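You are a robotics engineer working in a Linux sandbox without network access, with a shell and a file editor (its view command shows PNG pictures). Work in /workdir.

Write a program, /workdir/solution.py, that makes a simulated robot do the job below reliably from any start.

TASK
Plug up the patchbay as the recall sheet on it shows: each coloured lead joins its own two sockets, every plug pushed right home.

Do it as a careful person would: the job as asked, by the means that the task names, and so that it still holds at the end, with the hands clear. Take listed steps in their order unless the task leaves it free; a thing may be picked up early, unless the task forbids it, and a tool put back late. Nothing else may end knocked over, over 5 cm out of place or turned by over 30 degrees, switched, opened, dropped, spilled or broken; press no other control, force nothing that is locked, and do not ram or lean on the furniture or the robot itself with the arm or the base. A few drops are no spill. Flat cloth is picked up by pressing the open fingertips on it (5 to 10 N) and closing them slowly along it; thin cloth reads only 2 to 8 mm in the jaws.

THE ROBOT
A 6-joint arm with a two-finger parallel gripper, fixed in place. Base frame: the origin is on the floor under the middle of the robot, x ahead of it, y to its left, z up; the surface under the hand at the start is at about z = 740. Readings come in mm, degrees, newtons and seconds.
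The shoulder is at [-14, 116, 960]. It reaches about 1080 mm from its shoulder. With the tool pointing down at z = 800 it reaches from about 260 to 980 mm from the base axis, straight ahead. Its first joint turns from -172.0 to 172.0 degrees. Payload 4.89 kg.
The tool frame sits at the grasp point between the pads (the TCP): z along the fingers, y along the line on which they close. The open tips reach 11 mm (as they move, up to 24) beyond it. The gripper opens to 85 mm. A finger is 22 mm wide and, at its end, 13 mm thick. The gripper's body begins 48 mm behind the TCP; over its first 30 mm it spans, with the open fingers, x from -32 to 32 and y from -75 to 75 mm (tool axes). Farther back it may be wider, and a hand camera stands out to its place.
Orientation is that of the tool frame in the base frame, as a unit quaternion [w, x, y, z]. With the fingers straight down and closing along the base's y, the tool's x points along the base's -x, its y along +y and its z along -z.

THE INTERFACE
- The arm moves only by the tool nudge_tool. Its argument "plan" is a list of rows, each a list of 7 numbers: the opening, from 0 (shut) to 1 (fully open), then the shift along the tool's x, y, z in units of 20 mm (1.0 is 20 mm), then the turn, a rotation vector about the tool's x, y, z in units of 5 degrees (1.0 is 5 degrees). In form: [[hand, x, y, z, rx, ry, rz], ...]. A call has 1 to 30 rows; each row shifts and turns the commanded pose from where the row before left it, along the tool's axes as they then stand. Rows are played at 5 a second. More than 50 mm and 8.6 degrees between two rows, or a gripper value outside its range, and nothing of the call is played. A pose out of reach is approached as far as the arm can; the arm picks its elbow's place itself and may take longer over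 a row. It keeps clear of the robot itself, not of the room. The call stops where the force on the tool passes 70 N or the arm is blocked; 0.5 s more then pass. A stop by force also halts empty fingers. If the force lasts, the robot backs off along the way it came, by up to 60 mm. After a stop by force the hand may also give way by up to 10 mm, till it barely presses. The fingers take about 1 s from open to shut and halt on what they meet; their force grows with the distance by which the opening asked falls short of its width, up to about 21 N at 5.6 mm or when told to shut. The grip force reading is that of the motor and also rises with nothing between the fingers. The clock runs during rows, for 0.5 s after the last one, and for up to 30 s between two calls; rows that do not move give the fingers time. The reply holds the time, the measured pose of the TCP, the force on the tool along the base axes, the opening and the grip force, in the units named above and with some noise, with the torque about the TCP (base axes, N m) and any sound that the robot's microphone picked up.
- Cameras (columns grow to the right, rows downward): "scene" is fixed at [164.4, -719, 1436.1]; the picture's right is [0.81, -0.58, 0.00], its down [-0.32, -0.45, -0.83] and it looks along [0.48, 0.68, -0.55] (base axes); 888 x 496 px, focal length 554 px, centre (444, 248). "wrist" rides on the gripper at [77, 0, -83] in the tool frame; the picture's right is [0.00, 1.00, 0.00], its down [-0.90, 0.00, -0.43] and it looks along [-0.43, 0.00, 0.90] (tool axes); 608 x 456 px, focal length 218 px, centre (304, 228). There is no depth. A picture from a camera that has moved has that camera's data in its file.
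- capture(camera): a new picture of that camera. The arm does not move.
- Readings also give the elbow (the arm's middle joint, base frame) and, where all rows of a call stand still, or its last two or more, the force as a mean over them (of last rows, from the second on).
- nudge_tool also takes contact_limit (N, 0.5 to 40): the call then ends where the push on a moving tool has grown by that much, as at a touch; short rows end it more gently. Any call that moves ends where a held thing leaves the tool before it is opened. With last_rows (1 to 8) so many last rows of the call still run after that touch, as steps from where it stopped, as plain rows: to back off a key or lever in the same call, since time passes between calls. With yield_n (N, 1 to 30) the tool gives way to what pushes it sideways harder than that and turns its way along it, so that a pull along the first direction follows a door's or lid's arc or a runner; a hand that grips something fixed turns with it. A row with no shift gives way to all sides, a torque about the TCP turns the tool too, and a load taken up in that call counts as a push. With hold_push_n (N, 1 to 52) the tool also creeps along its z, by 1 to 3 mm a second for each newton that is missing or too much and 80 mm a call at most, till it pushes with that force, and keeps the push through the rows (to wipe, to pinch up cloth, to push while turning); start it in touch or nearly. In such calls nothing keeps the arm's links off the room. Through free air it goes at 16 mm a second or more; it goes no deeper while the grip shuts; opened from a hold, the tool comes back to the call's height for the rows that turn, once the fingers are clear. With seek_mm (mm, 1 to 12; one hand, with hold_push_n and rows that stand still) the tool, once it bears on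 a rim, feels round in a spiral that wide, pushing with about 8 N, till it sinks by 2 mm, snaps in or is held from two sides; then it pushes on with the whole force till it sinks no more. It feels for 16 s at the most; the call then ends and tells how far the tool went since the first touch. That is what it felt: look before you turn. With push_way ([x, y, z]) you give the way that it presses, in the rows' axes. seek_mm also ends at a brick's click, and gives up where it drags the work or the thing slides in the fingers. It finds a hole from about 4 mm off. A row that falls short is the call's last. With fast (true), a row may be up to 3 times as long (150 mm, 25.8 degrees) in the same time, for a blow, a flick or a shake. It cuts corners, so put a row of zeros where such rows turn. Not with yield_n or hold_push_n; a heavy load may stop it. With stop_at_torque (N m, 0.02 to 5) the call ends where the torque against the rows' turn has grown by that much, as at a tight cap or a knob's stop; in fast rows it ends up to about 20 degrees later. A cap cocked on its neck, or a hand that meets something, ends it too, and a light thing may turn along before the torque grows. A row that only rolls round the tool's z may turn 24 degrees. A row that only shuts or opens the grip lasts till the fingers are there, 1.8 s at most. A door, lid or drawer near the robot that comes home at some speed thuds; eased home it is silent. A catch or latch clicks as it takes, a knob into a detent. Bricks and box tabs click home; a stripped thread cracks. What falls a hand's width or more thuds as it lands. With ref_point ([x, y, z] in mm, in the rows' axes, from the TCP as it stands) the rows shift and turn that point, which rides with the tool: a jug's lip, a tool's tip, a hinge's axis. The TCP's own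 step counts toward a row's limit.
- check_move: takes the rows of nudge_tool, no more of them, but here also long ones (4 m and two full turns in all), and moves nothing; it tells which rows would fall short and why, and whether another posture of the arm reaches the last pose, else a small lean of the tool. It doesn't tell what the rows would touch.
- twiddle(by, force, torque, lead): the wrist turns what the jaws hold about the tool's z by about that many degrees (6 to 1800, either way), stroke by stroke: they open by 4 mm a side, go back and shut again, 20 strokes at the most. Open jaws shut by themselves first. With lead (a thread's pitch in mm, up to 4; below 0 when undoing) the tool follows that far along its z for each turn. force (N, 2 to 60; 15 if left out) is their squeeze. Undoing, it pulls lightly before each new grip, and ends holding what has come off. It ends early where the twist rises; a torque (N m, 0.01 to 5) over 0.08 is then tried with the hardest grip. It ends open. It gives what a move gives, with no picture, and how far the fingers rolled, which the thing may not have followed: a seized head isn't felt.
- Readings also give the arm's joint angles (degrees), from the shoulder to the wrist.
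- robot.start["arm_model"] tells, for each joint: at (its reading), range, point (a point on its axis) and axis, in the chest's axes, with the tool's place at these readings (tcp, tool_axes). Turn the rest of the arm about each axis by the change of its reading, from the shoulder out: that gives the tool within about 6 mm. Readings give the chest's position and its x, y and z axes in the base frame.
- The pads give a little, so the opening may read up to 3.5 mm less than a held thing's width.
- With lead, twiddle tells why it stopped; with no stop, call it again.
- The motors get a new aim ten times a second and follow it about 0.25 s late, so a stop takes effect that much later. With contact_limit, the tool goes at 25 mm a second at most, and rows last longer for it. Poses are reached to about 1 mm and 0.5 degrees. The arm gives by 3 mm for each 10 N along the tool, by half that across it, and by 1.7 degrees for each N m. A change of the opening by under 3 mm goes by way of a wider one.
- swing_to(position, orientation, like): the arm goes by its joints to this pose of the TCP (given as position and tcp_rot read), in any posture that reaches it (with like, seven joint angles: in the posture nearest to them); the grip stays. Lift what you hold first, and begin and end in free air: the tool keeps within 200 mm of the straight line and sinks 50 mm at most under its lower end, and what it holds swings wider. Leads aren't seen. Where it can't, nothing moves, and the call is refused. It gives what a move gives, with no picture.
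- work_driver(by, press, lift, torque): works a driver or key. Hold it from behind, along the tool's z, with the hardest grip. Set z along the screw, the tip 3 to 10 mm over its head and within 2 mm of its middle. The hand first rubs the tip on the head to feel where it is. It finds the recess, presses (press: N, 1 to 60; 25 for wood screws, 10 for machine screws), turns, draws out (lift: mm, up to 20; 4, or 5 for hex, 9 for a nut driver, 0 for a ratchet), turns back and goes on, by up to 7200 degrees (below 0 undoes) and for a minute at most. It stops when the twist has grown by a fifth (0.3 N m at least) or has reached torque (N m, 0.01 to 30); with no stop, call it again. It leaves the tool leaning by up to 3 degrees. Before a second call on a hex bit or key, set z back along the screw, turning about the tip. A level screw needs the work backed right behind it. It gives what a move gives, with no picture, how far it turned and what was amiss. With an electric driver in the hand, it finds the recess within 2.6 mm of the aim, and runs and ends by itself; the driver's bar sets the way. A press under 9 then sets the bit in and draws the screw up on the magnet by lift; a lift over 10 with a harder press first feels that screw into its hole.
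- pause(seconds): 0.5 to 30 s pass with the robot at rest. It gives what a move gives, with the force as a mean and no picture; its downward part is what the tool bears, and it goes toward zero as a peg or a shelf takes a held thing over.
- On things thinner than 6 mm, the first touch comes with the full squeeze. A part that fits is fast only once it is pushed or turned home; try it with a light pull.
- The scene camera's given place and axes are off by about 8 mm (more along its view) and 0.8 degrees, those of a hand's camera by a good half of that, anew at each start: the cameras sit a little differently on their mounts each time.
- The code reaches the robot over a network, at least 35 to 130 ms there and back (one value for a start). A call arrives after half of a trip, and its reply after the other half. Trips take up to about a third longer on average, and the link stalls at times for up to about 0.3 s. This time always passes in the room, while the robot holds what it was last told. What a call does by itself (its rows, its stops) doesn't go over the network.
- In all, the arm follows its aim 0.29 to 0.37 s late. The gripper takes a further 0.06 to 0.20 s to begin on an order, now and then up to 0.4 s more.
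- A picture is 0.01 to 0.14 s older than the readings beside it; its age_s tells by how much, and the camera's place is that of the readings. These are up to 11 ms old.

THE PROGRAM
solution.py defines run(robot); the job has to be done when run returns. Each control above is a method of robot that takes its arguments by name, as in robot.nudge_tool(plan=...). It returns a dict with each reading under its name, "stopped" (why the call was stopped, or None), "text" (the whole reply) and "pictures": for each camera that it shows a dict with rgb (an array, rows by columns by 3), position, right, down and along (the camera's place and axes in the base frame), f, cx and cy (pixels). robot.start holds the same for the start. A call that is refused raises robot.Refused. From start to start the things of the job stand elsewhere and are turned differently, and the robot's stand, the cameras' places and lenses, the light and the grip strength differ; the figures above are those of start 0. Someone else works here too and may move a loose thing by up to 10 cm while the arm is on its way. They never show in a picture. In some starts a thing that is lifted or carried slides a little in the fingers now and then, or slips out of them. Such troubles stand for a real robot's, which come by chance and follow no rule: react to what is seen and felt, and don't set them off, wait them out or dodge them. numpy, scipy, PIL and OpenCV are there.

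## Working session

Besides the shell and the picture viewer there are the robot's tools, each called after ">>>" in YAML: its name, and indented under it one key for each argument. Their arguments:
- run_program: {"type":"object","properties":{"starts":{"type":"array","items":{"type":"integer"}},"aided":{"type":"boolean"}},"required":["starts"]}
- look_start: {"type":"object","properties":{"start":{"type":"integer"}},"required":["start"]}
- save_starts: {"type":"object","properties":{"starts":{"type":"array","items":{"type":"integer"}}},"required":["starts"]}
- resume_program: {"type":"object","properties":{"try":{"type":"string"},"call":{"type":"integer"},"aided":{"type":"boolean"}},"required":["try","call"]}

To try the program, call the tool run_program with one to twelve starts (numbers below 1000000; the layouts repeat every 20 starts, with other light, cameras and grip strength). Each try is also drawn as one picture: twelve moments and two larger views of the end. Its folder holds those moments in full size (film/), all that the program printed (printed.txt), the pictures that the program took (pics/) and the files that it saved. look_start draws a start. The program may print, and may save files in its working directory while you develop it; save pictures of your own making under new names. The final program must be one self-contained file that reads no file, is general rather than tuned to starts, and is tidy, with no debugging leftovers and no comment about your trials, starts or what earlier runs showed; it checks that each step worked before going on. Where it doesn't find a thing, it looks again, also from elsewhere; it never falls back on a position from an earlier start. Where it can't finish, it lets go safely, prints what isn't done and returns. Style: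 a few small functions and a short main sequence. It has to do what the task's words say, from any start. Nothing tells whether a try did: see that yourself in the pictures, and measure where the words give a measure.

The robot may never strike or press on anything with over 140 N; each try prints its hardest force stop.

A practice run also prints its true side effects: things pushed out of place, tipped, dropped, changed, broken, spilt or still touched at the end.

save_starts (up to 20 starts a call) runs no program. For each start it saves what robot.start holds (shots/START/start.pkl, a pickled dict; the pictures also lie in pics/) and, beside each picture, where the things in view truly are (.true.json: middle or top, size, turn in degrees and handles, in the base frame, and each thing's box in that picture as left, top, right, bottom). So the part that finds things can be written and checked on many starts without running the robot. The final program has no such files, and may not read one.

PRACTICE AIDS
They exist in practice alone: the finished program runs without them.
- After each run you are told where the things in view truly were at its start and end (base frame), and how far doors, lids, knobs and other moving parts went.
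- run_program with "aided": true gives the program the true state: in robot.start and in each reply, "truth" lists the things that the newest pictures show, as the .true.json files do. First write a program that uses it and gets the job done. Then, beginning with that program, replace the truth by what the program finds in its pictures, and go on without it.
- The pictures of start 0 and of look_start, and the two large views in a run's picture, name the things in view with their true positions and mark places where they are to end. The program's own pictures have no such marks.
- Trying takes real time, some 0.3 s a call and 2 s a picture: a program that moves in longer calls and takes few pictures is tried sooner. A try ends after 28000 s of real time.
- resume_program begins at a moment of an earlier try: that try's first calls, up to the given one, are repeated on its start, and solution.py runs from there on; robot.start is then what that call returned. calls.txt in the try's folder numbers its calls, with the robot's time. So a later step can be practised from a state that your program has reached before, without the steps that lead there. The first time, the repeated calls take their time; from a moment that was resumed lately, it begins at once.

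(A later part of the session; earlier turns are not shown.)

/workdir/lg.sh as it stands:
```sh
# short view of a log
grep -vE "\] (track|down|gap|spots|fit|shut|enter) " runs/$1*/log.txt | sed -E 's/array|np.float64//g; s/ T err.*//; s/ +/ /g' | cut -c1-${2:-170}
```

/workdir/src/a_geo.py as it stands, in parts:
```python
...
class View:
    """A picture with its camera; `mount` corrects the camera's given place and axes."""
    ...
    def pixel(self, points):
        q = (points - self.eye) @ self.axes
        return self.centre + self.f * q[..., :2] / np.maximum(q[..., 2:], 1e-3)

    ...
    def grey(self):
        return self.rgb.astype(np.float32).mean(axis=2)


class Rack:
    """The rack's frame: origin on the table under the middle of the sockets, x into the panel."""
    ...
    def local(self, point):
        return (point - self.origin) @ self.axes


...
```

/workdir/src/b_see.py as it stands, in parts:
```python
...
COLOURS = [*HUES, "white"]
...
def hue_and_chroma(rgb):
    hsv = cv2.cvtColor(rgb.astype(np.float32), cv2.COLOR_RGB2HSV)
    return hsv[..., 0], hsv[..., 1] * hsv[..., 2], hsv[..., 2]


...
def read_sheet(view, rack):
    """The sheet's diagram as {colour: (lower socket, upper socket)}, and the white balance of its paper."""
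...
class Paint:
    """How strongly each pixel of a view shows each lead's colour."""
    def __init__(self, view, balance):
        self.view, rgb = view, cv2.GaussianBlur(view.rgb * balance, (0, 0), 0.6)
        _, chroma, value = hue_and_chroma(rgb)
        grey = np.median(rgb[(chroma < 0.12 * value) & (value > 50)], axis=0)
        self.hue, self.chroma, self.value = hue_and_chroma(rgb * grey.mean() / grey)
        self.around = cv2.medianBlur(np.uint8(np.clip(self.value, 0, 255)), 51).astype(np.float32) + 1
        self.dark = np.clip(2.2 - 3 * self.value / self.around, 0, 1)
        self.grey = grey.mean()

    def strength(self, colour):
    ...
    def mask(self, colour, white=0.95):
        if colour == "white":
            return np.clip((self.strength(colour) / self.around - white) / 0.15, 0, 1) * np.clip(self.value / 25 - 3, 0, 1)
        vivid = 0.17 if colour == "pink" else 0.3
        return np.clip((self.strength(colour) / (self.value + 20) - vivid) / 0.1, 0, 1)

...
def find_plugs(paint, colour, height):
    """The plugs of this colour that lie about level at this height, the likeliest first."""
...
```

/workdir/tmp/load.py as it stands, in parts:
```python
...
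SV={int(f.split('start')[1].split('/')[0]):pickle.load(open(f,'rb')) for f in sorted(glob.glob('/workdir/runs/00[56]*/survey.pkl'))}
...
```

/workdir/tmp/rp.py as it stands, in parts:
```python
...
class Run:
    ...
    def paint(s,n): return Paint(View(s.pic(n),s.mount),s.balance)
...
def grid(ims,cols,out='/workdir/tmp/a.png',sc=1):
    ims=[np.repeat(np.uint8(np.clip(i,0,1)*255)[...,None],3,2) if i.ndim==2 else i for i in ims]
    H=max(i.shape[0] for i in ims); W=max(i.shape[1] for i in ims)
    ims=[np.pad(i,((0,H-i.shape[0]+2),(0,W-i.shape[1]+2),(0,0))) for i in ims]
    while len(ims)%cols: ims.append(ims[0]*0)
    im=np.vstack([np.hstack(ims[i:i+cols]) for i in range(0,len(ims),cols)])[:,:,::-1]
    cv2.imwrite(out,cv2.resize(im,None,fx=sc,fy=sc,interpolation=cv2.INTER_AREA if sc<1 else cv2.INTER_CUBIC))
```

```bash
cd /workdir && cat src/e_job.py
```

```text
# Heights of a plug over the table, in mm: carried past the sockets, and with its whole lead hanging free.
CARRY, HANG = 155, 460
BURIED = 200


class Job:
    def __init__(self, robot):
        self.arm, self.plugged, self.places, self.missed = Arm(robot), {}, {}, []

    def look(self):
        return Paint(View(self.arm.picture(), self.mount), self.balance)

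    def look_down(self, x, y):
        """Look at the table round a place in the rack's frame."""
        self.arm.move(self.rack.at([np.clip(x + 35, -310, -55), y, 225]), tool_rot(self.rack.yaw, 5), step=45, still=1)
        return self.look()

    def seated(self, colour, socket, out=0.0):
        return Plug(colour, [*self.rack.at(SOCKETS[socket] - [COLLAR + out, 0, 0]), self.rack.yaw, 0])

    def holding(self, grip, place, heading=0.0):
        """The hand's pose with the held plug level at a place in the rack's frame."""
        return hand_pose(grip, Plug(None, [*self.rack.at(place), self.rack.yaw + heading, 0]))

    def find_rack(self):
        """Find the rack from afar, then measure it and the camera's mount from close by."""
        arm = self.arm
        for y in (0, -150, 150):
            arm.move(np.array([450, y, 1020.0]), tool_rot(0, 45), step=45, still=1)
            far = arm.picture()
            rack, _, nuts = calibrate([far], spot_rack(View(far), 740)[0], np.zeros(6))
            log("far", rack.pose, nuts)
            if nuts < 6:
                continue
            pictures = []
            for *place, yaw, tilt in [(-110, 0, 200, 0, 62), (-90, -60, 170, 35, 45), (-90, 60, 170, -35, 45),
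                                      (-60, 0, 160, 0, 25)]:
                arm.move(rack.at(place), tool_rot(rack.yaw + yaw, tilt), step=45, still=2)
                pictures.append(arm.picture())
            self.rack, self.mount, nuts = calibrate(pictures, rack, np.zeros(6))
            log("rack", self.rack.pose, self.mount, nuts)
            if nuts >= 8:
                return True
        return False

    def find_patch(self):
        """Read the recall sheet."""
        for place in ([-120, 0, 415], [-160, 40, 430], [-100, -40, 390]):
            self.arm.move(self.rack.at(place), tool_rot(self.rack.yaw, 65), step=45, still=1)
            self.patch, self.balance = read_sheet(View(self.arm.picture(), self.mount), self.rack)
            if self.patch:
                return True
        return False

    def find_leads(self):
        """Note roughly where each lead's plugs lie."""
        paints = [self.look_down(-150, y) for y in (-200, 200)]
        for colour, (lower, _) in self.patch.items():
            plugs = [p for paint in paints for p in find_plugs(paint, colour, self.rack.table + RADIUS)]
            plugs = [p for p in plugs if p.score > max(0.5, max(p.score for p in plugs) - 0.2)]
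            places = [self.rack.local(p.middle)[:2] for p in plugs] or [(-130, SOCKETS[lower, 1])]
            self.places[colour] = np.median(places, axis=0)
        log("places", {c: p.round() for c, p in self.places.items()})

    def loose_plugs(self, paint, colour):
        """The plugs of this colour in the picture that are in no socket."""
        taken = [paint.view.pixel(self.seated(c, s).middle) for s, c in self.plugged.items() if c == colour]
        found = []
        for height in (RADIUS, 45):
            for plug in find_plugs(paint, colour, self.rack.table + height):
                pixel, (x, y, _) = paint.view.pixel(plug.middle), self.rack.local(plug.middle)
                if plug.score > 0.6 and (x < -12 or abs(y) > 260) and all(np.linalg.norm(pixel - t) > 9 for t in taken):
                    found.append(plug)
                    taken.append(pixel)
        return found

    def has_room(self, pos, rot):
        """Whether the hand can take this pose, clear of the rack and of the plugs in it."""
        x, y, z = self.rack.local(pos + HAND @ rot.T).T
        plugs = np.array([any(abs(at - SOCKETS[s, 1]) < 45 for s in self.plugged) for at in y])
        return can_reach(pos, rot) and not np.any((x > np.where(plugs & (z > 45), -44, -3)) & (abs(y) < 258) & (z < 160))

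    def bother(self, paint, plug):
        """How awkward it would be to take this plug; from BURIED on, it is better pulled out first."""
        place = self.rack.local(plug.middle)
        if not self.has_room(*hand_pose(GRIP, plug)):
            return np.inf
        pads = plug.middle + patch_of(range(-8, 17, 4), (-25, -20, -15, 15, 20, 25)) @ plug.axes().T
        clutter = 1 - paint.view.sample(paint.bare(), pads[None]).mean()
        return (BURIED * bool(covered(place, self.patch, self.plugged, 25)) + 100 * clutter + 80 * (1 - plug.score)
                + 0.1 * np.linalg.norm(place[:2] - self.places[plug.colour]))

    def search(self, colour):
        """Look for the lead's loose plugs, first where it was last known."""
        x, y = self.places[colour]
        for dx, dy in [(0, 0), (-110, -0.3 * y), (-50, 220), (-50, -220)]:
            paint = self.look_down(x + dx, np.clip(y + dy, -430, 400))
            plugs = sorted(self.loose_plugs(paint, colour), key=lambda p: -p.score)[:2]
            log("search", (round(x + dx), round(y + dy)), [(self.rack.local(p.middle).round(), int(p.yaw), round(float(p.score), 2), np.round(self.bother(paint, p))) for p in plugs])
            if plugs:
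                return paint, plugs
        return None, []

    def clear_spot(self, paint, colour, socket, side, later=frozenset()):
        """The cost and place of the best spot on that side of the socket for a plug to lie while `later` is plugged."""
        bare, y0 = paint.bare(but=colour), SOCKETS[socket, 1]
        next_up = [self.places[c] for c, ends in self.patch.items() if set(ends) & later and c != colour]

        def cost(x, y):
            around = self.rack.at([x, y, 3] + patch_of(range(-50, 51, 3), side * np.arange(-40, 66, 3)))
            clutter = 1 - paint.view.sample(bare, around[None]).mean()
            buried = sum(bool(covered((x + 15, y), self.patch, {*self.plugged, *later}, m)) for m in (35, 60))
            across = sum(min(y, y0) - 50 < at[1] < max(y, y0) + 50 for at in next_up)
            return 150 * clutter + 50 * buried + 40 * across + 0.1 * abs(x + 220) + 0.5 * max(abs(y) - 310, 0)

        return min((cost(x, y), (x, y)) for x in range(-280, -179, 20) for y in y0 + side * np.array([150, 170, 190]))

    def choose(self, paint, plugs, zone, steps):
        """The handiest plug and its bother; for a lead's first plug also the spot to lay its other one on.

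        A lead lies down tidily only toward the side that it is already bent to."""
        colour, socket, _ = steps[0]
        later = {socket, *(s for _, s, _ in takewhile(lambda step: step[0] != colour, steps[1:]))}
        spots = {side: self.clear_spot(zone, colour, socket, side, later) for side in (1, -1)} if zone else {0: (0, None)}
        options = [(np.inf, np.inf, None, None)]
        for plug in plugs:
            bent, bother = sum((p.middle - plug.middle) @ plug.side for p in plugs), self.bother(paint, plug)
            options += [(bother + cost + 70 * (bent * side < 0), bother, plug, spot) for side, (cost, spot) in spots.items()]
        log("spots", spots, "->", min(options, key=lambda option: option[0])[::3])
        return min(options, key=lambda option: option[0])[1:]

    def hover(self, pos, rot):
        """Come down over a grasp from above, and look."""
        self.arm.follow([(np.r_[pos[:2], self.rack.table + CARRY + 25], rot), (pos + 70 * UP, rot)], step=35, still=1)
        return self.look()

    def touch_down(self, pos, rot):
        """Lower the hand to a pose, or until it meets something, and ease off."""
        self.arm.move(pos + 22 * UP, rot, step=20)
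        self.arm.move(pos - 2.5 * UP, rot, step=2, contact_limit=3)
        log("down", self.arm.pos - pos, self.arm.force)

    def pick(self, paint, plug):
        """Grasp a plug by its barrel; gives where it sits in the hand, or None."""
        arm = self.arm
        arm.opening = OPEN
        near = self.hover(*hand_pose(GRIP, plug))
        plug = locate(paint, plug, near, self.loose_plugs(near, plug.colour), self.rack.table)
        if plug is None:
            log("lost at hover")
            return None
        log("fit", self.rack.local(plug.middle), plug.pose[3:], plug.score, truth(plug))
        pos, rot = hand_pose(GRIP, Plug(None, [*plug.middle, plug.yaw, np.clip(plug.rise, -20, 12)]))
        if not self.has_room(pos, rot):
            return None
        self.touch_down(pos, rot)
        if arm.pos[2] > max(pos[2], self.rack.table + RADIUS - GRIP.middle[2]) + 2.5:
            self.sweep()
            return None
        arm.move(arm.pos + 0.7 * UP)
        arm.grip(0)
        level = arm.rot @ tool_rot(0, TILT).T
        grip = Plug(plug.colour, plug.moved(level.T, -level.T @ arm.pos).pose * [1, 0, 1, 0, 1])
        log("shut", arm.width, grip.pose, arm.force)
        return grip if self.holds_plug() else None

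    def holds_plug(self):
        return 12.5 < self.arm.width < 15.5

    def sweep(self):
        """Push aside what lies under the fingertips by opening them on it."""
        self.arm.play([[opening / 85, 0, 0, 0, 0, 0, 0] for opening in range(24, 61, 4)], hold_push_n=4)
        self.arm.opening = 60
        log("swept", self.rack.local(self.arm.pos), self.arm.force)

    def let_go(self):
        """Open the fingers and take the hand up out of the leads."""
        arm = self.arm
        arm.relax()
        arm.grip(max(arm.opening, OPEN))
        back = arm.pos - 35 * arm.rot[:, 2]
        arm.follow([(back, arm.rot), (np.r_[back[:2], max(back[2], self.rack.table + 195)], arm.rot)], step=25)

    def lift(self, gently=False):
        options = dict(step=5, contact_limit=4) if gently else dict(step=22)
        return self.arm.move(np.r_[self.arm.pos[:2], self.rack.table + CARRY + 20], **options)

    def lay_partner(self, grip, socket, spot):
        """Lift the whole lead, and lower it so that its free plug comes to lie at the spot."""
        (x, y), y0 = spot, SOCKETS[socket, 1]
        start, hang = self.rack.local(self.arm.pos), np.array([x + 80, y0 + 1.08 * (y - y0), HANG])
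        path = [[np.clip(start[0], -200, -130), start[1], HANG + 40], hang + 40 * UP, hang]
        if not self.arm.follow([self.holding(grip, place) for place in path], step=28, still=3):
            return False
        self.places[grip.colour] = np.array(spot)
        return self.arm.move(*self.holding(grip, [-85, y0, CARRY]), step=22)

    def see_grip(self, grip):
        """Measure the held plug and the sockets anew; None if the plug can't go in as it is held."""
        picture = self.arm.picture()
        rack, _, nuts = calibrate([picture], self.rack, self.mount, [4, 4, 0.01, 0.5] + [0.01] * 6)
        log("track", rack.pose - self.rack.pose, nuts)
        self.rack = rack
        paint = Paint(View({**picture, **self.arm.camera}, self.mount), self.balance)
        seen = fit_plug([paint], grip, np.array([1.5, 0.01, 1, 0.01, 10]), sides=False)
        log("grip", grip.pose, seen.pose, seen.score, self.arm.width, truth(seen.moved(self.arm.rot @ tool_rot(0, TILT).T, self.arm.pos)))
        return seen if self.holds_plug() and seen.score > 0.5 and -25 < seen.rise < 9 else None

    def enter(self, grip, socket, lean):
        """Bring the held plug's tip into the socket; gives where it sits in the hand, or None."""
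        arm = self.arm

        def pose(out):
            return hand_pose(grip, self.seated(grip.colour, socket, out), lean)

        pos, rot = pose(48)
        above = pos + self.rack.axes @ [-18, -0.6 * lean, CARRY - SOCKETS[socket, 2]]
        if not arm.follow([(above, rot), (pos, rot)], step=20, still=1):
            return None
        for _ in range(3):
            if not (grip := self.see_grip(grip)):
                return None
            arm.settle(*pose(35))
            arm.move(*pose(20), step=1.5, contact_limit=8)
            log("enter", self.rack.axes.T @ (arm.pos - pose(0)[0]), arm.force)
            if 24 < (pose(0)[0] - arm.pos) @ self.rack.inward < 33:
                arm.follow([], still=3, hold_push_n=9, seek_mm=4, push_way=(arm.rot.T @ self.rack.inward).tolist())
                log("seek", self.rack.axes.T @ (arm.pos - pose(0)[0]), arm.force, DEV["text"][-300:])
            if (pose(0)[0] - arm.pos) @ self.rack.inward < 24:
                return grip
            arm.move(*pose(48), step=10, still=1)
        return None

    def gap(self, paint, colour, socket):
        """How far the plug stands out of its socket; None if it isn't seen there."""
        doubt = np.array([6, 0.01, 0.01, 0.01, 0.01])
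        plug = max((fit_plug([paint], self.seated(colour, socket, out), doubt, sides=False) for out in (0, 6, 12, 18)),
                   key=lambda p: p.score)
        log("gap", socket, -self.rack.local(plug.middle)[0] - COLLAR, plug.score)
        return -self.rack.local(plug.middle)[0] - COLLAR if plug.score > 0.55 else None

    def push_home(self, grip, socket, lean, snaps):
        """Push until the plug snaps home, taking a new hold further back where that is needed."""
        arm, inward = self.arm, self.rack.inward
        for limit in (17, 24, 24):
            home = hand_pose(grip, self.seated(grip.colour, socket), lean)[0]
            if arm.snaps == snaps:
                arm.move(arm.pos + ((home - arm.pos) @ inward + 6) * inward, step=1.5, contact_limit=limit, still=1)
            log("push", self.rack.axes.T @ (arm.pos - home), arm.force, arm.snaps - snaps)
            if arm.snaps > snaps:
                return True
            arm.relax()
            arm.grip(OPEN)
            gap = self.gap(self.look(), grip.colour, socket)
            if gap is None or gap < 1.2:
                return gap is not None
            grip = Plug(grip.colour, GRIP.pose + [2, 0, 0, 0, 0])
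            arm.settle(*hand_pose(grip, self.seated(grip.colour, socket, gap), lean))
            arm.grip(0)
        arm.move(arm.pos - 45 * inward, step=3, contact_limit=15)
        return False

    def spot_beside(self, paint, colour, socket):
        """The best spot on either side of a socket, and that side."""
        return min((*self.clear_spot(paint, colour, socket, side), side) for side in (1, -1))[1:]

    def put_down(self, colour, socket):
        """Lay what the fingers hold on a clear part of the table."""
        self.lift(gently=True)
        spot, side = self.spot_beside(self.look_down(-260, SOCKETS[socket, 1]), None, socket)
        self.arm.follow([self.holding(GRIP, [*spot, z], 90 * side) for z in (CARRY, 55)], step=25)
        self.arm.move(*self.holding(GRIP, [*spot, RADIUS], 90 * side), step=4, contact_limit=3)
        self.places[colour] = np.array(spot)

    def cable_grasp(self, paint, colour, miss, heading):
        """The hand's pose for a clear stretch of the cable, where `miss` of its place is least; or None."""
        points, yaws, scores = find_cable(paint, colour, self.rack.table + 2.5)
        good = (scores > 0.3) & (np.hypot(*points.T[:2]) > 300) & (self.rack.local(points)[:, 0] < -110)
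        for place in self.missed[-3:]:
            good &= np.linalg.norm(points - place, axis=1) > 45
        if not good.any():
            return None
        points, yaws, scores = points[good], yaws[good], scores[good]
        i = np.argmax(scores - 0.008 * miss(points))
        log("cable", self.rack.local(points[i]), yaws[i], scores[i])
        return points[i] + 21.5 * UP, tool_rot((yaws[i] - heading + 90) % 180 - 90 + heading, 0)

    def take_cable(self, zone, colour, miss):
        arm = self.arm
        arm.opening = OPEN
        if not (rough := self.cable_grasp(zone, colour, miss, self.rack.yaw)):
            return False
        near = self.hover(*rough)
        grasp = self.cable_grasp(near, colour, lambda points: np.linalg.norm(points - rough[0], axis=1), near.view.yaw)
        if grasp:
            self.touch_down(*grasp)
            arm.grip(0)
            log("cable shut", arm.width, self.rack.local(arm.pos))
        if not (grasp and 1.5 < arm.width < 8):
            self.missed.append(rough[0])
        return grasp and 1.5 < arm.width < 8

    def move_lead(self, colour):
        """Draw an unplugged lead out by its bend, and lay it down beside the rack."""
        arm, rack, plugs = self.arm, self.rack, self.rack.at([*self.places[colour], 0])
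        if self.take_cable(self.look_down(-290, self.places[colour][1]), colour, lambda points: off_far_end(points, plugs)):
            others = [self.places[c][1] for c in self.patch if c != colour and c not in self.plugged.values()]
            y = max((315, -315), key=lambda y: min((abs(y - other) for other in others), default=0))
            across = tool_rot(rack.yaw + 90 * np.sign(-arm.rot[:, 0] @ rack.axes[:, 1]), 0)
            path = [(-240, rack.local(arm.pos)[1], 440), (-200, y, 440), (-20, y, 390), (-50, y, 310), (-230, y, 210)]
            if arm.follow([(arm.pos + 280 * UP, arm.rot)] + [(rack.at(p), across) for p in path], step=28):
                arm.move(rack.at([-300, y, 45]), step=22)
                self.places[colour] = np.array([-90, y])
            else:
                arm.move(rack.at([-260, rack.local(arm.pos)[1], 45]), step=22)

    def free_end(self, colour, socket, plug):
        """Draw the free end of a half plugged lead to a clear spot, its plug pointing away from the socket."""
        arm, rack, anchor = self.arm, self.rack, self.seated(colour, socket).middle
        zone = self.look_down(-300, SOCKETS[socket, 1])
        if self.take_cable(zone, colour, lambda points: np.linalg.norm(points - plug.middle, axis=1) if plug
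                           else off_far_end(points, anchor)):
            (x, y), side = self.spot_beside(zone, colour, socket)
            onward = plug.middle - arm.pos if plug else arm.pos - anchor
            rot = tool_rot(rack.yaw + 90 * side * np.sign(-arm.rot[:, 0] @ onward), 0)
            path = [(arm.pos + 150 * UP, arm.rot), (rack.at([x, y, 170]), rot), (rack.at([x, y - 80 * side, 60]), rot)]
            arm.follow(path, step=5, contact_limit=4)
            arm.move(np.r_[arm.pos[:2], rack.table + 45], step=5, contact_limit=4)
            self.places[colour] = np.array([x, y])

    def plug_in(self, steps, before):
        """Try the first of the steps; tells what came of it, as `before` does for the earlier tries."""
        colour, socket, lean = steps[0]
        log("==", colour, socket, lean, before)
        anchor = next((s for s, c in self.plugged.items() if c == colour), None)
        zone = self.look_down(-260, SOCKETS[socket, 1]) if anchor is None else None
        paint, plugs = self.search(colour)
        bother, plug, spot = self.choose(paint, plugs, zone, steps)
        if plugs:
            self.places[colour] = self.rack.local((plug or plugs[0]).middle)[:2]
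        if not plug or bother >= BURIED and before[-2:] != ["pulled"] * 2 or before[-3:] == ["missed"] * 3:
            if anchor is None:
                self.move_lead(colour)
            else:
                self.free_end(colour, anchor, plugs[0] if plugs else None)
            log("pulled", self.rack.local(self.arm.pos), self.arm.width, self.arm.force)
            return "pulled"
        grip, snaps = self.pick(paint, plug), self.arm.snaps
        if grip and self.lift(gently=bother >= BURIED) and (not spot or self.lay_partner(grip, socket, spot)):
            held = self.enter(grip, socket, lean)
            if held and self.push_home(held, socket, lean, snaps):
                self.plugged[socket] = colour
                return "home"
        if grip and self.arm.opening == 0 and self.arm.width > 1.5:
            scene(self)
            self.put_down(colour, socket)
        return "missed"

    def check(self):
        """Look over the panel."""
        for y in (-130, 0, 130):
            self.arm.move(self.rack.at([-40, y, 215]), tool_rot(self.rack.yaw, 10), step=45, still=1)
            paint = self.look()
            for socket, colour in self.plugged.items():
                if abs(SOCKETS[socket, 1] - y) < 110:
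                    self.gap(paint, colour, socket)


def run(robot):
    job, tries = Job(Spy(robot)), [[] for _ in SOCKETS]
    if not (job.find_rack() and job.find_patch()):
        print("Nothing is plugged: the patchbay or its recall sheet was not found.")
        return
    job.find_leads()
    while steps := plan(job.patch, job.places, job.plugged, {s for s, made in enumerate(tries) if len(made) >= 7}):
        socket = steps[0][1]
        tries[socket].append(job.plug_in(steps, tries[socket]))
        job.let_go()
    job.check()
    job.look_down(-250, 0)
    print("plugged", len(job.plugged), "tries", {s: t for s, t in enumerate(tries) if t != ["home"]})
```

```bash
cd /workdir && cat tmp/rp.py pm.py; ls runs; ls runs/013*; sh lg.sh 013 | grep -vE "\] (grip|push) " | head -150
```

```text
# replay helpers
import pickle,glob,sys,time,json,re
for f in ('a_geo','b_see','c_arm','d_plan','e_job'): exec(open('/workdir/src/%s.py'%f).read())
np.set_printoptions(precision=2,suppress=True,linewidth=180)
log=lambda *a:None
PATCH=dict(green=(8,1),red=(10,0),white=(9,2),yellow=(12,3),blue=(14,4),pink=(11,5),orange=(15,6),purple=(13,7))
class Run:
    def __init__(s,n):
        s.dir=glob.glob('/workdir/runs/%s*'%n)[0]
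        caps=[int(l.split()[0]) for l in open(s.dir+'/calls.txt') if 'capture' in l]
        pics=[p for p in sorted(glob.glob(s.dir+'/pics/*.png'),key=lambda p:int(p.split('/')[-1].split('_')[0])) if not p.split('/')[-1].startswith('000')]
        s.pics=dict(zip(caps,pics)); s.lines=open(s.dir+'/log.txt').read().split('\n')
        l=[l for l in s.lines if '] rack ' in l][0]; n0=int(l[1:].split()[0])
        a,b=[np.array(x.split(),float) for x in re.findall(r'\[([^\]]*)\]',l)[1:3]]
        s.rack,s.mount=Rack(a),b
        s.balance=read_sheet(View(s.pic(n0+2),b),s.rack)[1]
    def pic(s,n):
        f=s.pics[max(c for c in s.pics if c<=n)]; j=json.load(open(f[:-4]+'.json'))
        return {**{k:np.array(v) if isinstance(v,list) else v for k,v in j.items()},'rgb':cv2.imread(f)[:,:,::-1].copy()}
    def paint(s,n): return Paint(View(s.pic(n),s.mount),s.balance)
    def job(s,n):
        j=Job.__new__(Job); j.rack,j.mount,j.balance,j.patch,j.plugged,j.missed=s.rack,s.mount,s.balance,PATCH,{},[]
        cur=None
        for l in s.lines:
            if not l.startswith('[') or int(l[1:].split()[0])>n: continue
            m=re.search(r'== (\w+) (\d+)',l)
            if m: cur=m.group(1),int(m.group(2))
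            if '] push' in l and l.endswith(' 1'): j.plugged[cur[1]]=cur[0]
        return j
def grid(ims,cols,out='/workdir/tmp/a.png',sc=1):
    ims=[np.repeat(np.uint8(np.clip(i,0,1)*255)[...,None],3,2) if i.ndim==2 else i for i in ims]
    H=max(i.shape[0] for i in ims); W=max(i.shape[1] for i in ims)
    ims=[np.pad(i,((0,H-i.shape[0]+2),(0,W-i.shape[1]+2),(0,0))) for i in ims]
    while len(ims)%cols: ims.append(ims[0]*0)
    im=np.vstack([np.hstack(ims[i:i+cols]) for i in range(0,len(ims),cols)])[:,:,::-1]
    cv2.imwrite(out,cv2.resize(im,None,fx=sc,fy=sc,interpolation=cv2.INTER_AREA if sc<1 else cv2.INTER_CUBIC))
import sys,glob,cv2,numpy as np
# pm.py run cols scale call...  (call numbers as in log: nearest capture at or before)
run=glob.glob('runs/%s*'%sys.argv[1])[0]; cols=int(sys.argv[2]); sc=float(sys.argv[3])
caps=[int(l.split()[0]) for l in open(run+'/calls.txt') if 'capture' in l]
pics=[p for p in sorted(glob.glob(run+'/pics/*.png'),key=lambda p:int(p.split('/')[-1].split('_')[0])) if not p.split('/')[-1].startswith('000')]
caps=caps[-len(pics):]
ims=[]
for a in sys.argv[4:]:
    i=max(k for k,c in enumerate(caps) if c<=int(a)); im=cv2.imread(pics[i])
    if 'wrist' in pics[i]: im=np.ascontiguousarray(im[::-1,::-1][(0 if a.startswith('+') else 100):])
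    else: im=cv2.resize(im,(608,340),interpolation=cv2.INTER_AREA)
    im=cv2.resize(im,None,fx=sc,fy=sc,interpolation=cv2.INTER_CUBIC if sc>1 else cv2.INTER_AREA)
    cv2.putText(im,str(caps[i]),(5,18),0,0.6,(0,255,255),2); ims.append(im)
H=max(i.shape[0] for i in ims); W=max(i.shape[1] for i in ims)
ims=[np.pad(i,((0,H-i.shape[0]+2),(0,W-i.shape[1]+2),(0,0))) for i in ims]
while len(ims)%cols: ims.append(ims[0]*0)
cv2.imwrite('tmp/a.png',np.vstack([np.hstack(ims[i:i+cols]) for i in range(0,len(ims),cols)]))
002_start1
003_start0
004_start0
005_start9
006_start21
006_start22
006_start23
006_start24
006_start26
006_start27
006_start32
006_start34
006_start36
006_start37
006_start39
007_start0
008_start0
009_start0
009_start21
010_start0
011_start0
012_start44
013_start56
calls.txt
film
film.png
log.txt
pics
printed.txt
solution.py
[2 2 4] far [ 640. -203. 740.5 1.5] 16
[10 14 21] rack [ 649.8 -209.2 739.2 1.4] [-5.6 1.9 9.8 -0.1 -0.1 0.1] 14
[16 24 34] places {'red': ([-208., 231.]), 'orange': ([-138., -203.]), 'yellow': ([-87., 101.]), 'green': ([-39., 435.]), 'blue': ([-109., 7.]), 'purple': ([-145., -311.]
[16 24 34] == white 9 0.00 []
[20 31 41] search (-85, 241) [(([-85., 217., 7.]), -4, 1.0, (2.0)), (([-87., 262., 7.]), -12, 0.97, (4.0))]
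[39 71 95] == white 2 0.00 []
[41 73 98] search (-260, 307) [(([-214., 288., 7.]), 84, 0.84, (17.0))]
[58 106 144] == green 8 0.00 []
[62 111 148] search (-39, 435) [(([-36., 456., 7.]), -28, 0.83, (16.0)), (([-40., 409., 7.]), -28, 0.78, (20.0))]
[87 157 203] == green 1 0.00 []
[89 159 206] search (-220, 319) [(([-205., 330., 7.]), 76, 0.91, (9.0))]
[106 191 266] == red 10 38.00 []
[110 195 270] search (-208, 231) [(([-175., 265., 7.]), 4, 0.99, (5.0)), (([-205., 194., 7.]), -4, 0.99, (31.0))]
[129 235 344] == red 0 0.00 []
[131 237 347] search (-220, -105) [(([-241., -49., 7.]), -92, 0.93, (12.0))]
[147 269 405] == pink 11 0.00 []
[151 273 411] search (-129, -111) [(([-139., -131., 7.]), -4, 1.0, (3.0)), (([-118., -91., 7.]), -4, 0.98, (4.0))]
[169 312 482] == yellow 12 0.00 []
[173 316 488] search (-87, 101) []
[175 317 491] search (-197, 71) [(([-104., 84., 7.]), -28, 0.84, (230.0))]
[177 319 493] cable [-267.4 192.2 2.5] 0 0.9982613
[179 322 496] cable [-266.9 191.5 2.5] -10 1.0
[182 328 503] cable shut 4.20 [-266.4 191.5 25.1]
[185 340 537] pulled [-301.4 316.2 45.3] 4.20 [ 0.5 -0.2 -0.5]
[187 344 542] == yellow 12 0.00 ['pulled']
[191 350 550] search (-90, 315) [(([-93., 276., 7.]), -12, 1.0, (4.0)), (([-138., 177., 7.]), -36, 1.0, (215.0))]
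[211 393 638] == yellow 3 0.00 []
[213 396 641] search (-220, -229) [(([-222., -205., 7.]), -84, 0.92, (9.0))]
[230 429 705] == pink 5 0.00 []
[232 431 708] search (-220, -137) [(([-257., -149., 7.]), -92, 0.95, (8.0))]
[250 466 781] == purple 13 38.00 []
[254 470 787] search (-145, -311) [(([-149., -288., 7.]), 28, 0.93, (8.0)), (([-143., -334., 7.]), 28, 0.91, (10.0))]
[270 506 846] == blue 14 0.00 []
[274 510 851] search (-109, 7) []
[276 512 854] search (-219, 5) [(([-118., 29., 7.]), 4, 0.94, (242.0))]
[278 513 856] cable [-308.3 -23.7 2.5] -10 0.9972079
[280 515 859] cable [-308.7 -22.6 2.5] -20 1.0
[283 522 865] cable shut 4.60 [-307.8 -21.6 25. ]
[286 536 899] pulled [-300.6 316.2 44.9] 4.60 [ 0. -0.3 -0.7]
[288 539 903] == blue 14 0.00 ['pulled']
[292 546 910] search (-90, 315) [(([-83., 307., 7.]), -4, 0.98, (3.0)), (([-133., 191., 7.]), -28, 0.98, (215.0))]
[312 590 1002] == blue 4 0.00 []
[314 592 1005] search (-280, -293) [(([-271., -317., 7.]), -100, 0.95, (6.0))]
[329 624 1086] == purple 7 0.00 []
[331 626 1089] search (-220, -281) [(([-209., -284., 7.]), -76, 0.98, (3.0))]
[347 657 1171] == orange 15 38.00 []
[351 660 1177] search (-138, -203) [(([-149., -181., 7.]), 4, 1.0, (202.0)), (([-130., -224., 7.]), 4, 0.97, (5.0))]
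[370 701 1274] == orange 6 0.00 []
[372 703 1278] search (-280, -45) [(([-265., -31., 7.]), 100, 0.93, (7.0))]
```

```bash
cd /workdir && sh lg.sh 012 | grep -E "search|==|places" | cut -c1-150; cat runs/013*/printed.txt; cat tmp/load.py
```

```text
[16 26 31] places {'red': ([-135., 251.]), 'orange': ([-101., -224.]), 'yellow': ([-143., 65.]), 'green': ([-40., 355.]), 'blue': ([-121., -22.]), 'pu
[16 26 32] == white 9 0.00 []
[20 31 38] search (-78, 160) [(([-67., 139., 7.]), 4, 0.93, (8.0)), (([-90., 181., 7.]), 4, 0.92, (9.0))]
[38 71 90] == white 2 0.00 []
[40 73 93] search (-260, 307) [(([-267., 295., 7.]), 100, 0.81, (27.0)), (([-34., 590., 45.]), 116, 0.64, (84.0))]
[55 106 146] == green 8 0.00 []
[59 110 151] search (-40, 355) [(([-55., 371., 7.]), 20, 0.86, (14.0)), (([-23., 337., 7.]), 20, 0.85, (15.0))]
[76 147 216] == green 1 0.00 []
[78 149 219] search (-220, 319) [(([-271., 334., 7.]), 100, 0.9, (14.0))]
[92 179 272] == red 10 38.00 []
[96 184 277] search (-135, 251) [(([-138., 231., 7.]), 20, 1.0, (2.0)), (([-131., 270., 7.]), 20, 0.99, (3.0))]
[113 221 343] == red 0 0.00 []
[115 224 346] search (-220, 255) [(([-223., 253., 7.]), 92, 0.92, (7.0))]
[132 257 409] == pink 11 0.00 []
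[136 261 414] search (-89, -116) [(([ -88., -115., 7.]), -4, 0.99, (1.0)), (([-109., -157., 7.]), -4, 0.96, (8.0))]
[156 302 485] == yellow 12 0.00 []
[160 305 490] search (-143, 65) [(([-144., 41., 7.]), 20, 0.79, (236.0))]
[172 334 534] == yellow 12 0.00 ['pulled']
[176 340 541] search (-90, 315) [(([-61., 345., 7.]), 12, 0.98, (6.0)), (([-197., 470., 7.]), 68, 0.65, (47.0))]
[194 378 618] == yellow 3 0.00 []
[196 381 621] search (-280, 131) [(([-260., 106., 7.]), 100, 0.94, (8.0))]
[211 412 685] == pink 5 0.00 []
[213 414 688] search (-220, -137) []
[215 416 690] search (-330, -96) [(([-268., -145., 7.]), -92, 0.87, (15.0))]
[229 445 736] == purple 13 38.00 []
[233 450 741] search (-65, -341) [(([ -80., -360., 7.]), -20, 0.97, (5.0)), (([ -48., -324., 7.]), -20, 0.97, (5.0))]
[251 489 801] == blue 14 0.00 []
[255 493 805] search (-121, -22) [(([-120., -37., 7.]), -4, 0.66, (230.0))]
[267 522 838] == blue 14 0.00 ['pulled']
[271 528 843] search (-90, 315) [(([-123., 459., 7.]), 44, 0.9, (22.0)), (([-168., 430., 7.]), 12, 0.79, (43.0))]
[288 568 894] == blue 4 0.00 []
[290 570 896] search (-280, 47) [(([-290., 19., 7.]), 124, 0.99, (4.0))]
[307 605 958] == purple 7 0.00 []
[309 607 960] search (-220, -261) [(([-226., -230., 7.]), -84, 0.85, (40.0))]
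[326 640 1020] == orange 15 38.00 []
[330 644 1025] search (-101, -224) [(([-108., -200., 7.]), 4, 1.0, (2.0)), (([ -93., -245., 7.]), -4, 0.94, (7.0))]
[347 684 1091] == orange 6 0.00 []
[349 686 1096] search (-280, -45) [(([-285., -33., 7.]), 108, 0.95, (5.0))]
plugged 16 tries {12: ['pulled', 'home'], 14: ['pulled', 'home']}
import pickle,glob,sys,time
exec(open('/workdir/src/a_geo.py').read())
exec(open('/workdir/src/b_see.py').read())
np.set_printoptions(precision=2,suppress=True,linewidth=160)
SV={int(f.split('start')[1].split('/')[0]):pickle.load(open(f,'rb')) for f in sorted(glob.glob('/workdir/runs/00[56]*/survey.pkl'))}
def grid(ims,cols,out='/workdir/tmp/a.png',sc=1):
    H=max(i.shape[0] for i in ims); W=max(i.shape[1] for i in ims)
    ims=[np.pad(i,((0,H-i.shape[0]+2),(0,W-i.shape[1]+2),(0,0))) for i in ims]
    while len(ims)%cols: ims.append(ims[0]*0)
    im=np.vstack([np.hstack(ims[i:i+cols]) for i in range(0,len(ims),cols)])[:,:,::-1]
    cv2.imwrite(out,cv2.resize(im,None,fx=sc,fy=sc,interpolation=cv2.INTER_AREA if sc<1 else cv2.INTER_CUBIC))
```

```bash
cd /workdir && cat > tmp/t_pink.py <<'E'
exec(open('/workdir/tmp/rp.py').read())
r=Run('012'); p=r.paint(213)
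pl=sorted(find_plugs(p,'pink',r.rack.table+7),key=lambda q:-q.score)
print([(r.rack.local(q.middle),q.score) for q in pl])
u,v=p.view.pixel(pl[0].middle).astype(int)
s=np.s_[v-30:v+30,u-45:u+45]
print(r.balance)
for name,im in (('R',p.view.rgb[...,0]),('G',p.view.rgb[...,1]),('B',p.view.rgb[...,2]),('hue',p.hue),('chroma',p.chroma),('value',p.value)):
    print(name,np.round(im[v-12:v+13,u]).astype(int))
grid([p.view.rgb[s],p.mask('pink')[s]],2,sc=6)
E
python3 tmp/t_pink.py
```

```text
[(array([24.37, 41.06,  7.  ]), np.float32(0.5247326)), (array([-267.63, -145.71,    7.  ]), np.float32(0.4920602)), (array([-4.14, 45.49,  7.  ]), np.float32(0.48699602))]
[0.94 0.98 1.09]
R [ 44  41  37  34  15  10  12  14  33  63 100 111 113 115 117 116 116 113 113 114 115 114 112 108 107]
G [44 41 36 33 15 10 13 13 28 48 73 71 66 63 63 61 61 59 59 61 61 61 59 57 56]
B [38 35 32 30 12  7 10 10 25 47 75 75 71 68 68 67 68 66 67 69 71 72 72 69 69]
hue [ 89  84  68 332  65  70  78  28 350 337 336 340 342 343 344 343 343 342 341 340 339 337 335 334 334]
chroma [ 1  1  0  0  1  2  1  2  5 13 24 35 42 47 49 50 50 50 49 49 50 49 49 47 47]
value [ 43  40  36  30  17  11  12  16  34  60  84  96 102 108 111 110 109 108 108 108 109 108 106 103 101]
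```

View /workdir/tmp/a.png

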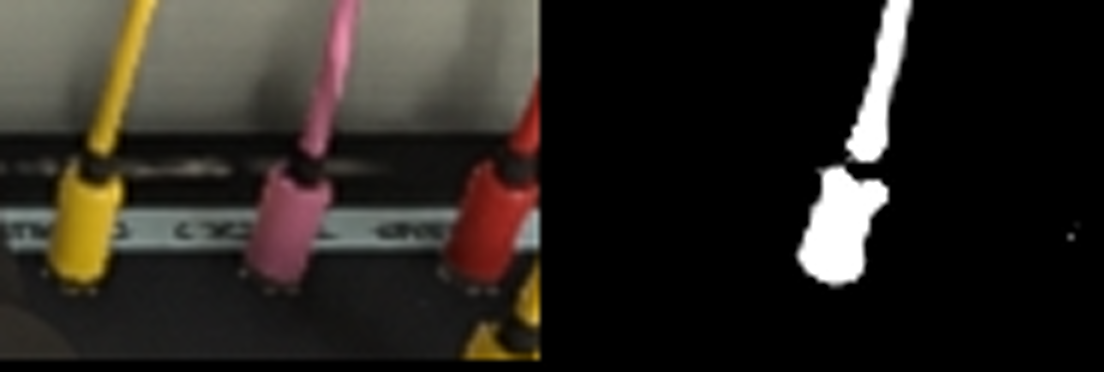

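```bash
cd /workdir && sed -i 's/pl\[0\].middle).astype/pl[1].middle).astype/' tmp/t_pink.py && python3 tmp/t_pink.py
```

```text
[(array([24.37, 41.06,  7.  ]), np.float32(0.5247326)), (array([-267.63, -145.71,    7.  ]), np.float32(0.4920602)), (array([-4.14, 45.49,  7.  ]), np.float32(0.48699602))]
[0.94 0.98 1.09]
R [147 144 158 207 246 254 252 255 255 255 255 252 247 236 219 189 149 104  91  96 105 117 125 131 137]
G [144 135 129 146 164 168 175 194 197 185 172 160 150 140 128 110  91  71  79  92 103 115 122 129 135]
B [128 123 127 161 192 202 209 225 227 215 204 193 183 173 158 134 104  74  73  83  92 103 109 115 121]
hue [325 329 326 323 320 316 310 300 298 308 316 321 323 325 326 328 331 335 339 333 264 216 211 187 197]
chroma [ 1  8 27 53 72 76 69 57 56 63 75 84 88 88 83 71 53 31 12  3  0  1  0  1  1]
value [140 140 156 195 229 240 240 242 244 242 242 239 234 224 206 178 141 106  91  93 101 111 118 125 132]
```

View /workdir/tmp/a.png

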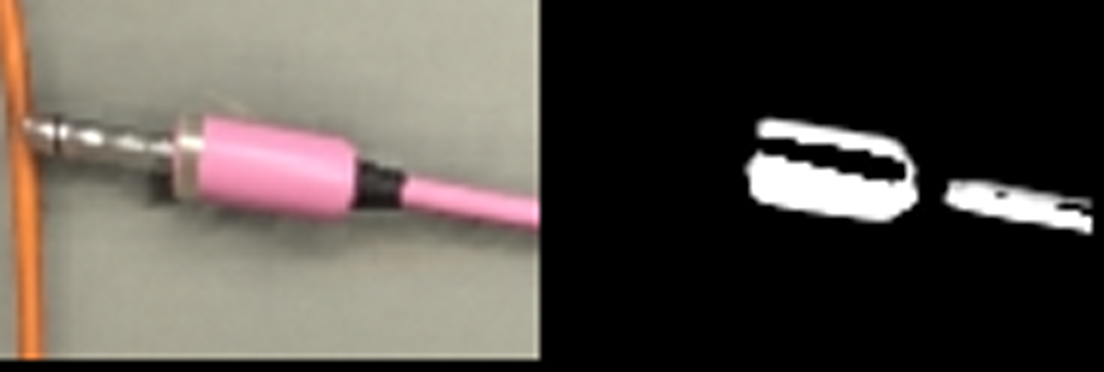

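```bash
cd /workdir && python3 - <<'E'
s=open('src/b_see.py').read()
old="""        grey = np.median(rgb[(chroma < 0.12 * value) & (value > 50)], axis=0)
        self.hue, self.chroma, self.value = hue_and_chroma(rgb * grey.mean() / grey)
"""
new="""        grey = np.median(rgb[(chroma < 0.12 * value) & (value > 50)], axis=0)
        rgb, glare = rgb * grey.mean() / grey, view.rgb.max(axis=2) > 248
        hue, self.chroma, self.value = hue_and_chroma(rgb)
        beside = cv2.GaussianBlur(rgb * np.where(glare, 0.02, 1)[..., None], (0, 0), 2.5)
        self.hue = np.where(glare, hue_and_chroma(beside)[0], hue)
"""
assert old in s
open('tmp/b_see_old.py','w').write(s)
open('src/b_see.py','w').write(s.replace(old,new))
E
python3 tmp/t_pink.py | head -1
python3 - <<'E'
exec(open('/workdir/tmp/load.py').read())
for k,s in SV.items():
    print(k, type(s), list(s.keys()) if isinstance(s,dict) else len(s)); 
    if isinstance(s,dict):
        for kk,v in s.items(): print('  ',kk,type(v), len(v) if hasattr(v,'__len__') else '')
    break
E
ls tmp/*.py
```

```text
[(array([-269.14, -144.22,    7.  ]), np.float32(0.9024727)), (array([24.37, 41.06,  7.  ]), np.float32(0.5247326)), (array([-4.14, 45.49,  7.  ]), np.float32(0.48699602))]
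9 <class 'dict'> ['far', 'sheet', 'cal0', 'cal1', 'cal2', 'cal3', 'rack', 'mount', 'top0', 'top1', 'top2', 'top3', 'low0', 'low1', 'low2']
   far <class 'dict'> 4
   sheet <class 'dict'> 4
   cal0 <class 'dict'> 4
   cal1 <class 'dict'> 4
   cal2 <class 'dict'> 4
   cal3 <class 'dict'> 4
   rack <class 'numpy.ndarray'> 4
   mount <class 'numpy.ndarray'> 6
   top0 <class 'dict'> 4
   top1 <class 'dict'> 4
   top2 <class 'dict'> 4
   top3 <class 'dict'> 4
   low0 <class 'dict'> 4
   low1 <class 'dict'> 4
   low2 <class 'dict'> 4
tmp/b_see_old.py
tmp/geo.py
tmp/hand.py
tmp/load.py
tmp/main.py
tmp/rp.py
tmp/t1.py
tmp/t2.py
tmp/t3.py
tmp/t_cable.py
tmp/t_pink.py
tmp/t_plan.py
tmp/tri.py
```

```bash
cd /workdir && cat > tmp/t_det.py <<'E'
import sys
exec(open('/workdir/tmp/load.py').read())
if len(sys.argv)>1: exec(open(sys.argv[1]).read())
from multiprocessing import Pool
def one(k):
    s=SV[k]; rack=Rack(s['rack']); mount=s['mount']
    pic=lambda n: s[n]['pictures']['wrist'] if 'pictures' in s[n] else s[n]
    patch,bal=read_sheet(View(pic('sheet'),mount),rack)
    out=[]
    for n in ['top0','top1','top2','top3']:
        p=Paint(View(pic(n),mount),bal)
        tr=s[n].get('truth') or []
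        for c in COLOURS:
            pl=find_plugs(p,c,rack.table+7)
            T=[t for t in tr if t['name']==c+' jack plug']
            for t in T:
                cen=np.array(t['centre'])
                uv=p.view.pixel(cen)
                if not(25<uv[0]<583 and 25<uv[1]<320) or np.linalg.norm(cen-p.view.eye)>1.8*(p.view.eye[2]-cen[2]): continue
                m=[q.score for q in pl if np.linalg.norm(q.middle+12*q.axis-cen)<10]
                out.append((k,n,c,'T',max(m,default=0)))
            for q in pl:
                if q.score>0.55 and all(np.linalg.norm(q.middle+12*q.axis-t['centre'])>=14 for t in T): out.append((k,n,c,'F',q.score,rack.local(q.middle).round()))
    return out
s=SV[9]; print(s['top0'].keys())
with Pool(4) as P: R=sum(P.map(one,list(SV)),[])
for c in COLOURS:
    v=np.array([r[4] for r in R if r[2]==c and r[3]=='T'])
    print(c,len(v),np.percentile(v,[2,5,10,25,50]).round(2) if len(v) else '', (v<0.6).sum())
for r in R:
    if r[3]=='F': print(r)
E
nproc; python3 tmp/t_det.py tmp/b_see_old.py | cut -c1-110| head -40; python3 tmp/t_det.py | cut -c1-110 | head -40
```

```text
2
dict_keys(['pic', 'truth', 'pos', 'rot'])
dict_keys(['pic', 'truth', 'pos', 'rot'])multiprocessing.pool.RemoteTraceback: 
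"""
Traceback (most recent call last):
  File "/workdir/tmp/t_det.py", line 8, in one
    patch,bal=read_sheet(View(pic('sheet'),mount),rack)
                         ~~~~^^^^^^^^^^^^^^^^^^^^
  File "<string>", line 31, in __init__
KeyError: 'rgb'
"""

The above exception was the direct cause of the following exception:

Traceback (most recent call last):
  File "/workdir/tmp/t_det.py", line 26, in <module>
    with Pool(4) as P: R=sum(P.map(one,list(SV)),[])
                             ~~~~~^^^^^^^^^^^^^^
KeyError: 'rgb'
multiprocessing.pool.RemoteTraceback: 
"""
Traceback (most recent call last):
  File "/workdir/tmp/t_det.py", line 8, in one
    patch,bal=read_sheet(View(pic('sheet'),mount),rack)
                         ~~~~^^^^^^^^^^^^^^^^^^^^
  File "<string>", line 31, in __init__
KeyError: 'rgb'
"""

The above exception was the direct cause of the following exception:

Traceback (most recent call last):
  File "/workdir/tmp/t_det.py", line 26, in <module>
    with Pool(4) as P: R=sum(P.map(one,list(SV)),[])
                             ~~~~~^^^^^^^^^^^^^^
KeyError: 'rgb'
```

```bash
cd /workdir && sed -i "s/pic=lambda n:.*/pic=lambda n: s[n]['pic']/" tmp/t_det.py && sed -i 's/Pool(4)/Pool(2)/' tmp/t_det.py; python3 tmp/t_det.py tmp/b_see_old.py | cut -c1-110| head -40; python3 tmp/t_det.py | cut -c1-110 | head -40
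```

```text
dict_keys(['pic', 'truth', 'pos', 'rot'])
red 58 [0.   0.   0.95 0.96 0.99] 4
orange 0  0
yellow 75 [0.   0.93 0.95 0.98 0.99] 3
green 48 [0.8  0.86 0.88 0.92 0.95] 1
blue 77 [0.24 0.85 0.92 0.96 0.98] 3
purple 0  0
pink 0  0
white 70 [0.17 0.58 0.65 0.79 0.9 ] 4
(9, 'top0', 'white', 'F', np.float32(0.5552616), array([ 33., 198.,   7.]))
(9, 'top1', 'orange', 'F', np.float32(0.99878716), array([-149., -172.,    7.]))
(9, 'top1', 'orange', 'F', np.float32(0.99420124), array([-140., -222.,    7.]))
(9, 'top1', 'pink', 'F', np.float32(1.0), array([-165., -115.,    7.]))
(9, 'top1', 'pink', 'F', np.float32(1.0), array([-138.,  -76.,    7.]))
(9, 'top2', 'orange', 'F', np.float32(0.97458637), array([-150., -173.,    7.]))
(9, 'top2', 'orange', 'F', np.float32(0.95115006), array([-140., -221.,    7.]))
(9, 'top2', 'purple', 'F', np.float32(0.99977386), array([ -30., -280.,    7.]))
(9, 'top2', 'purple', 'F', np.float32(0.961903), array([ -65., -313.,    7.]))
(9, 'top3', 'orange', 'F', np.float32(0.97822547), array([-140., -219.,    7.]))
(9, 'top3', 'orange', 'F', np.float32(0.96106106), array([-149., -173.,    7.]))
(9, 'top3', 'purple', 'F', np.float32(0.9760161), array([ -65., -312.,    7.]))
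(9, 'top3', 'purple', 'F', np.float32(0.9747076), array([ -30., -279.,    7.]))
(9, 'top3', 'pink', 'F', np.float32(0.8317324), array([-140.,  -78.,    7.]))
(9, 'top3', 'pink', 'F', np.float32(0.6867661), array([-165., -117.,    7.]))
(21, 'top1', 'orange', 'F', np.float32(1.0), array([-138., -215.,    7.]))
(21, 'top1', 'pink', 'F', np.float32(0.9942027), array([-130., -131.,    7.]))
(21, 'top1', 'pink', 'F', np.float32(0.9915222), array([-138., -173.,    7.]))
(21, 'top2', 'orange', 'F', np.float32(0.9881008), array([-125., -252.,    7.]))
(21, 'top2', 'orange', 'F', np.float32(0.97142226), array([-138., -213.,    7.]))
(21, 'top2', 'purple', 'F', np.float32(0.99628407), array([-131., -399.,    7.]))
(21, 'top2', 'purple', 'F', np.float32(0.9877338), array([-120., -352.,    7.]))
(21, 'top2', 'pink', 'F', np.float32(0.9793076), array([-129., -130.,    7.]))
(21, 'top2', 'pink', 'F', np.float32(0.95112234), array([-136., -174.,    7.]))
(21, 'top3', 'orange', 'F', np.float32(0.98256344), array([-139., -214.,    7.]))
(21, 'top3', 'orange', 'F', np.float32(0.95206946), array([-125., -253.,    7.]))
(21, 'top3', 'purple', 'F', np.float32(0.9640261), array([-130., -398.,    7.]))
(21, 'top3', 'purple', 'F', np.float32(0.95842224), array([-119., -353.,    7.]))
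(21, 'top3', 'pink', 'F', np.float32(0.99712837), array([-130., -130.,    7.]))
(21, 'top3', 'pink', 'F', np.float32(0.98859996), array([-137., -173.,    7.]))
(22, 'top0', 'yellow', 'F', np.float32(0.70949775), array([-170.,   14.,    7.]))
dict_keys(['pic', 'truth', 'pos', 'rot'])
red 58 [0.   0.   0.95 0.96 0.99] 4
orange 0  0
yellow 75 [0.   0.93 0.95 0.98 0.99] 3
green 48 [0.8  0.86 0.88 0.92 0.95] 1
blue 77 [0.24 0.85 0.92 0.96 0.98] 3
purple 0  0
pink 0  0
white 70 [0.17 0.58 0.65 0.79 0.9 ] 4
(9, 'top0', 'white', 'F', np.float32(0.5552616), array([ 33., 198.,   7.]))
(9, 'top1', 'orange', 'F', np.float32(0.99878716), array([-149., -172.,    7.]))
(9, 'top1', 'orange', 'F', np.float32(0.99420124), array([-140., -222.,    7.]))
(9, 'top1', 'pink', 'F', np.float32(1.0), array([-165., -115.,    7.]))
(9, 'top1', 'pink', 'F', np.float32(1.0), array([-138.,  -76.,    7.]))
(9, 'top2', 'orange', 'F', np.float32(0.9785391), array([-150., -173.,    7.]))
(9, 'top2', 'orange', 'F', np.float32(0.95115006), array([-140., -221.,    7.]))
(9, 'top2', 'purple', 'F', np.float32(0.99977386), array([ -30., -280.,    7.]))
(9, 'top2', 'purple', 'F', np.float32(0.961903), array([ -65., -313.,    7.]))
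(9, 'top2', 'pink', 'F', np.float32(0.6869753), array([-165., -115.,    7.]))
(9, 'top2', 'pink', 'F', np.float32(0.6768873), array([-139.,  -79.,    7.]))
(9, 'top3', 'orange', 'F', np.float32(0.97822547), array([-140., -219.,    7.]))
(9, 'top3', 'orange', 'F', np.float32(0.96106106), array([-149., -173.,    7.]))
(9, 'top3', 'purple', 'F', np.float32(0.9760161), array([ -65., -312.,    7.]))
(9, 'top3', 'purple', 'F', np.float32(0.9747076), array([ -30., -279.,    7.]))
(9, 'top3', 'pink', 'F', np.float32(0.8317324), array([-140.,  -78.,    7.]))
(9, 'top3', 'pink', 'F', np.float32(0.7259222), array([-165., -114.,    7.]))
(21, 'top1', 'orange', 'F', np.float32(1.0), array([-138., -215.,    7.]))
(21, 'top1', 'pink', 'F', np.float32(0.9942027), array([-130., -131.,    7.]))
(21, 'top1', 'pink', 'F', np.float32(0.9915222), array([-138., -173.,    7.]))
(21, 'top2', 'orange', 'F', np.float32(0.9881008), array([-125., -252.,    7.]))
(21, 'top2', 'orange', 'F', np.float32(0.97142226), array([-138., -213.,    7.]))
(21, 'top2', 'purple', 'F', np.float32(0.99628407), array([-131., -399.,    7.]))
(21, 'top2', 'purple', 'F', np.float32(0.9877338), array([-120., -352.,    7.]))
(21, 'top2', 'pink', 'F', np.float32(0.9793076), array([-129., -130.,    7.]))
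(21, 'top2', 'pink', 'F', np.float32(0.95112234), array([-136., -174.,    7.]))
(21, 'top3', 'orange', 'F', np.float32(0.98256344), array([-139., -214.,    7.]))
(21, 'top3', 'orange', 'F', np.float32(0.95206946), array([-125., -253.,    7.]))
(21, 'top3', 'purple', 'F', np.float32(0.9640261), array([-130., -398.,    7.]))
(21, 'top3', 'purple', 'F', np.float32(0.95842224), array([-119., -353.,    7.]))
(21, 'top3', 'pink', 'F', np.float32(0.99712837), array([-130., -130.,    7.]))
```

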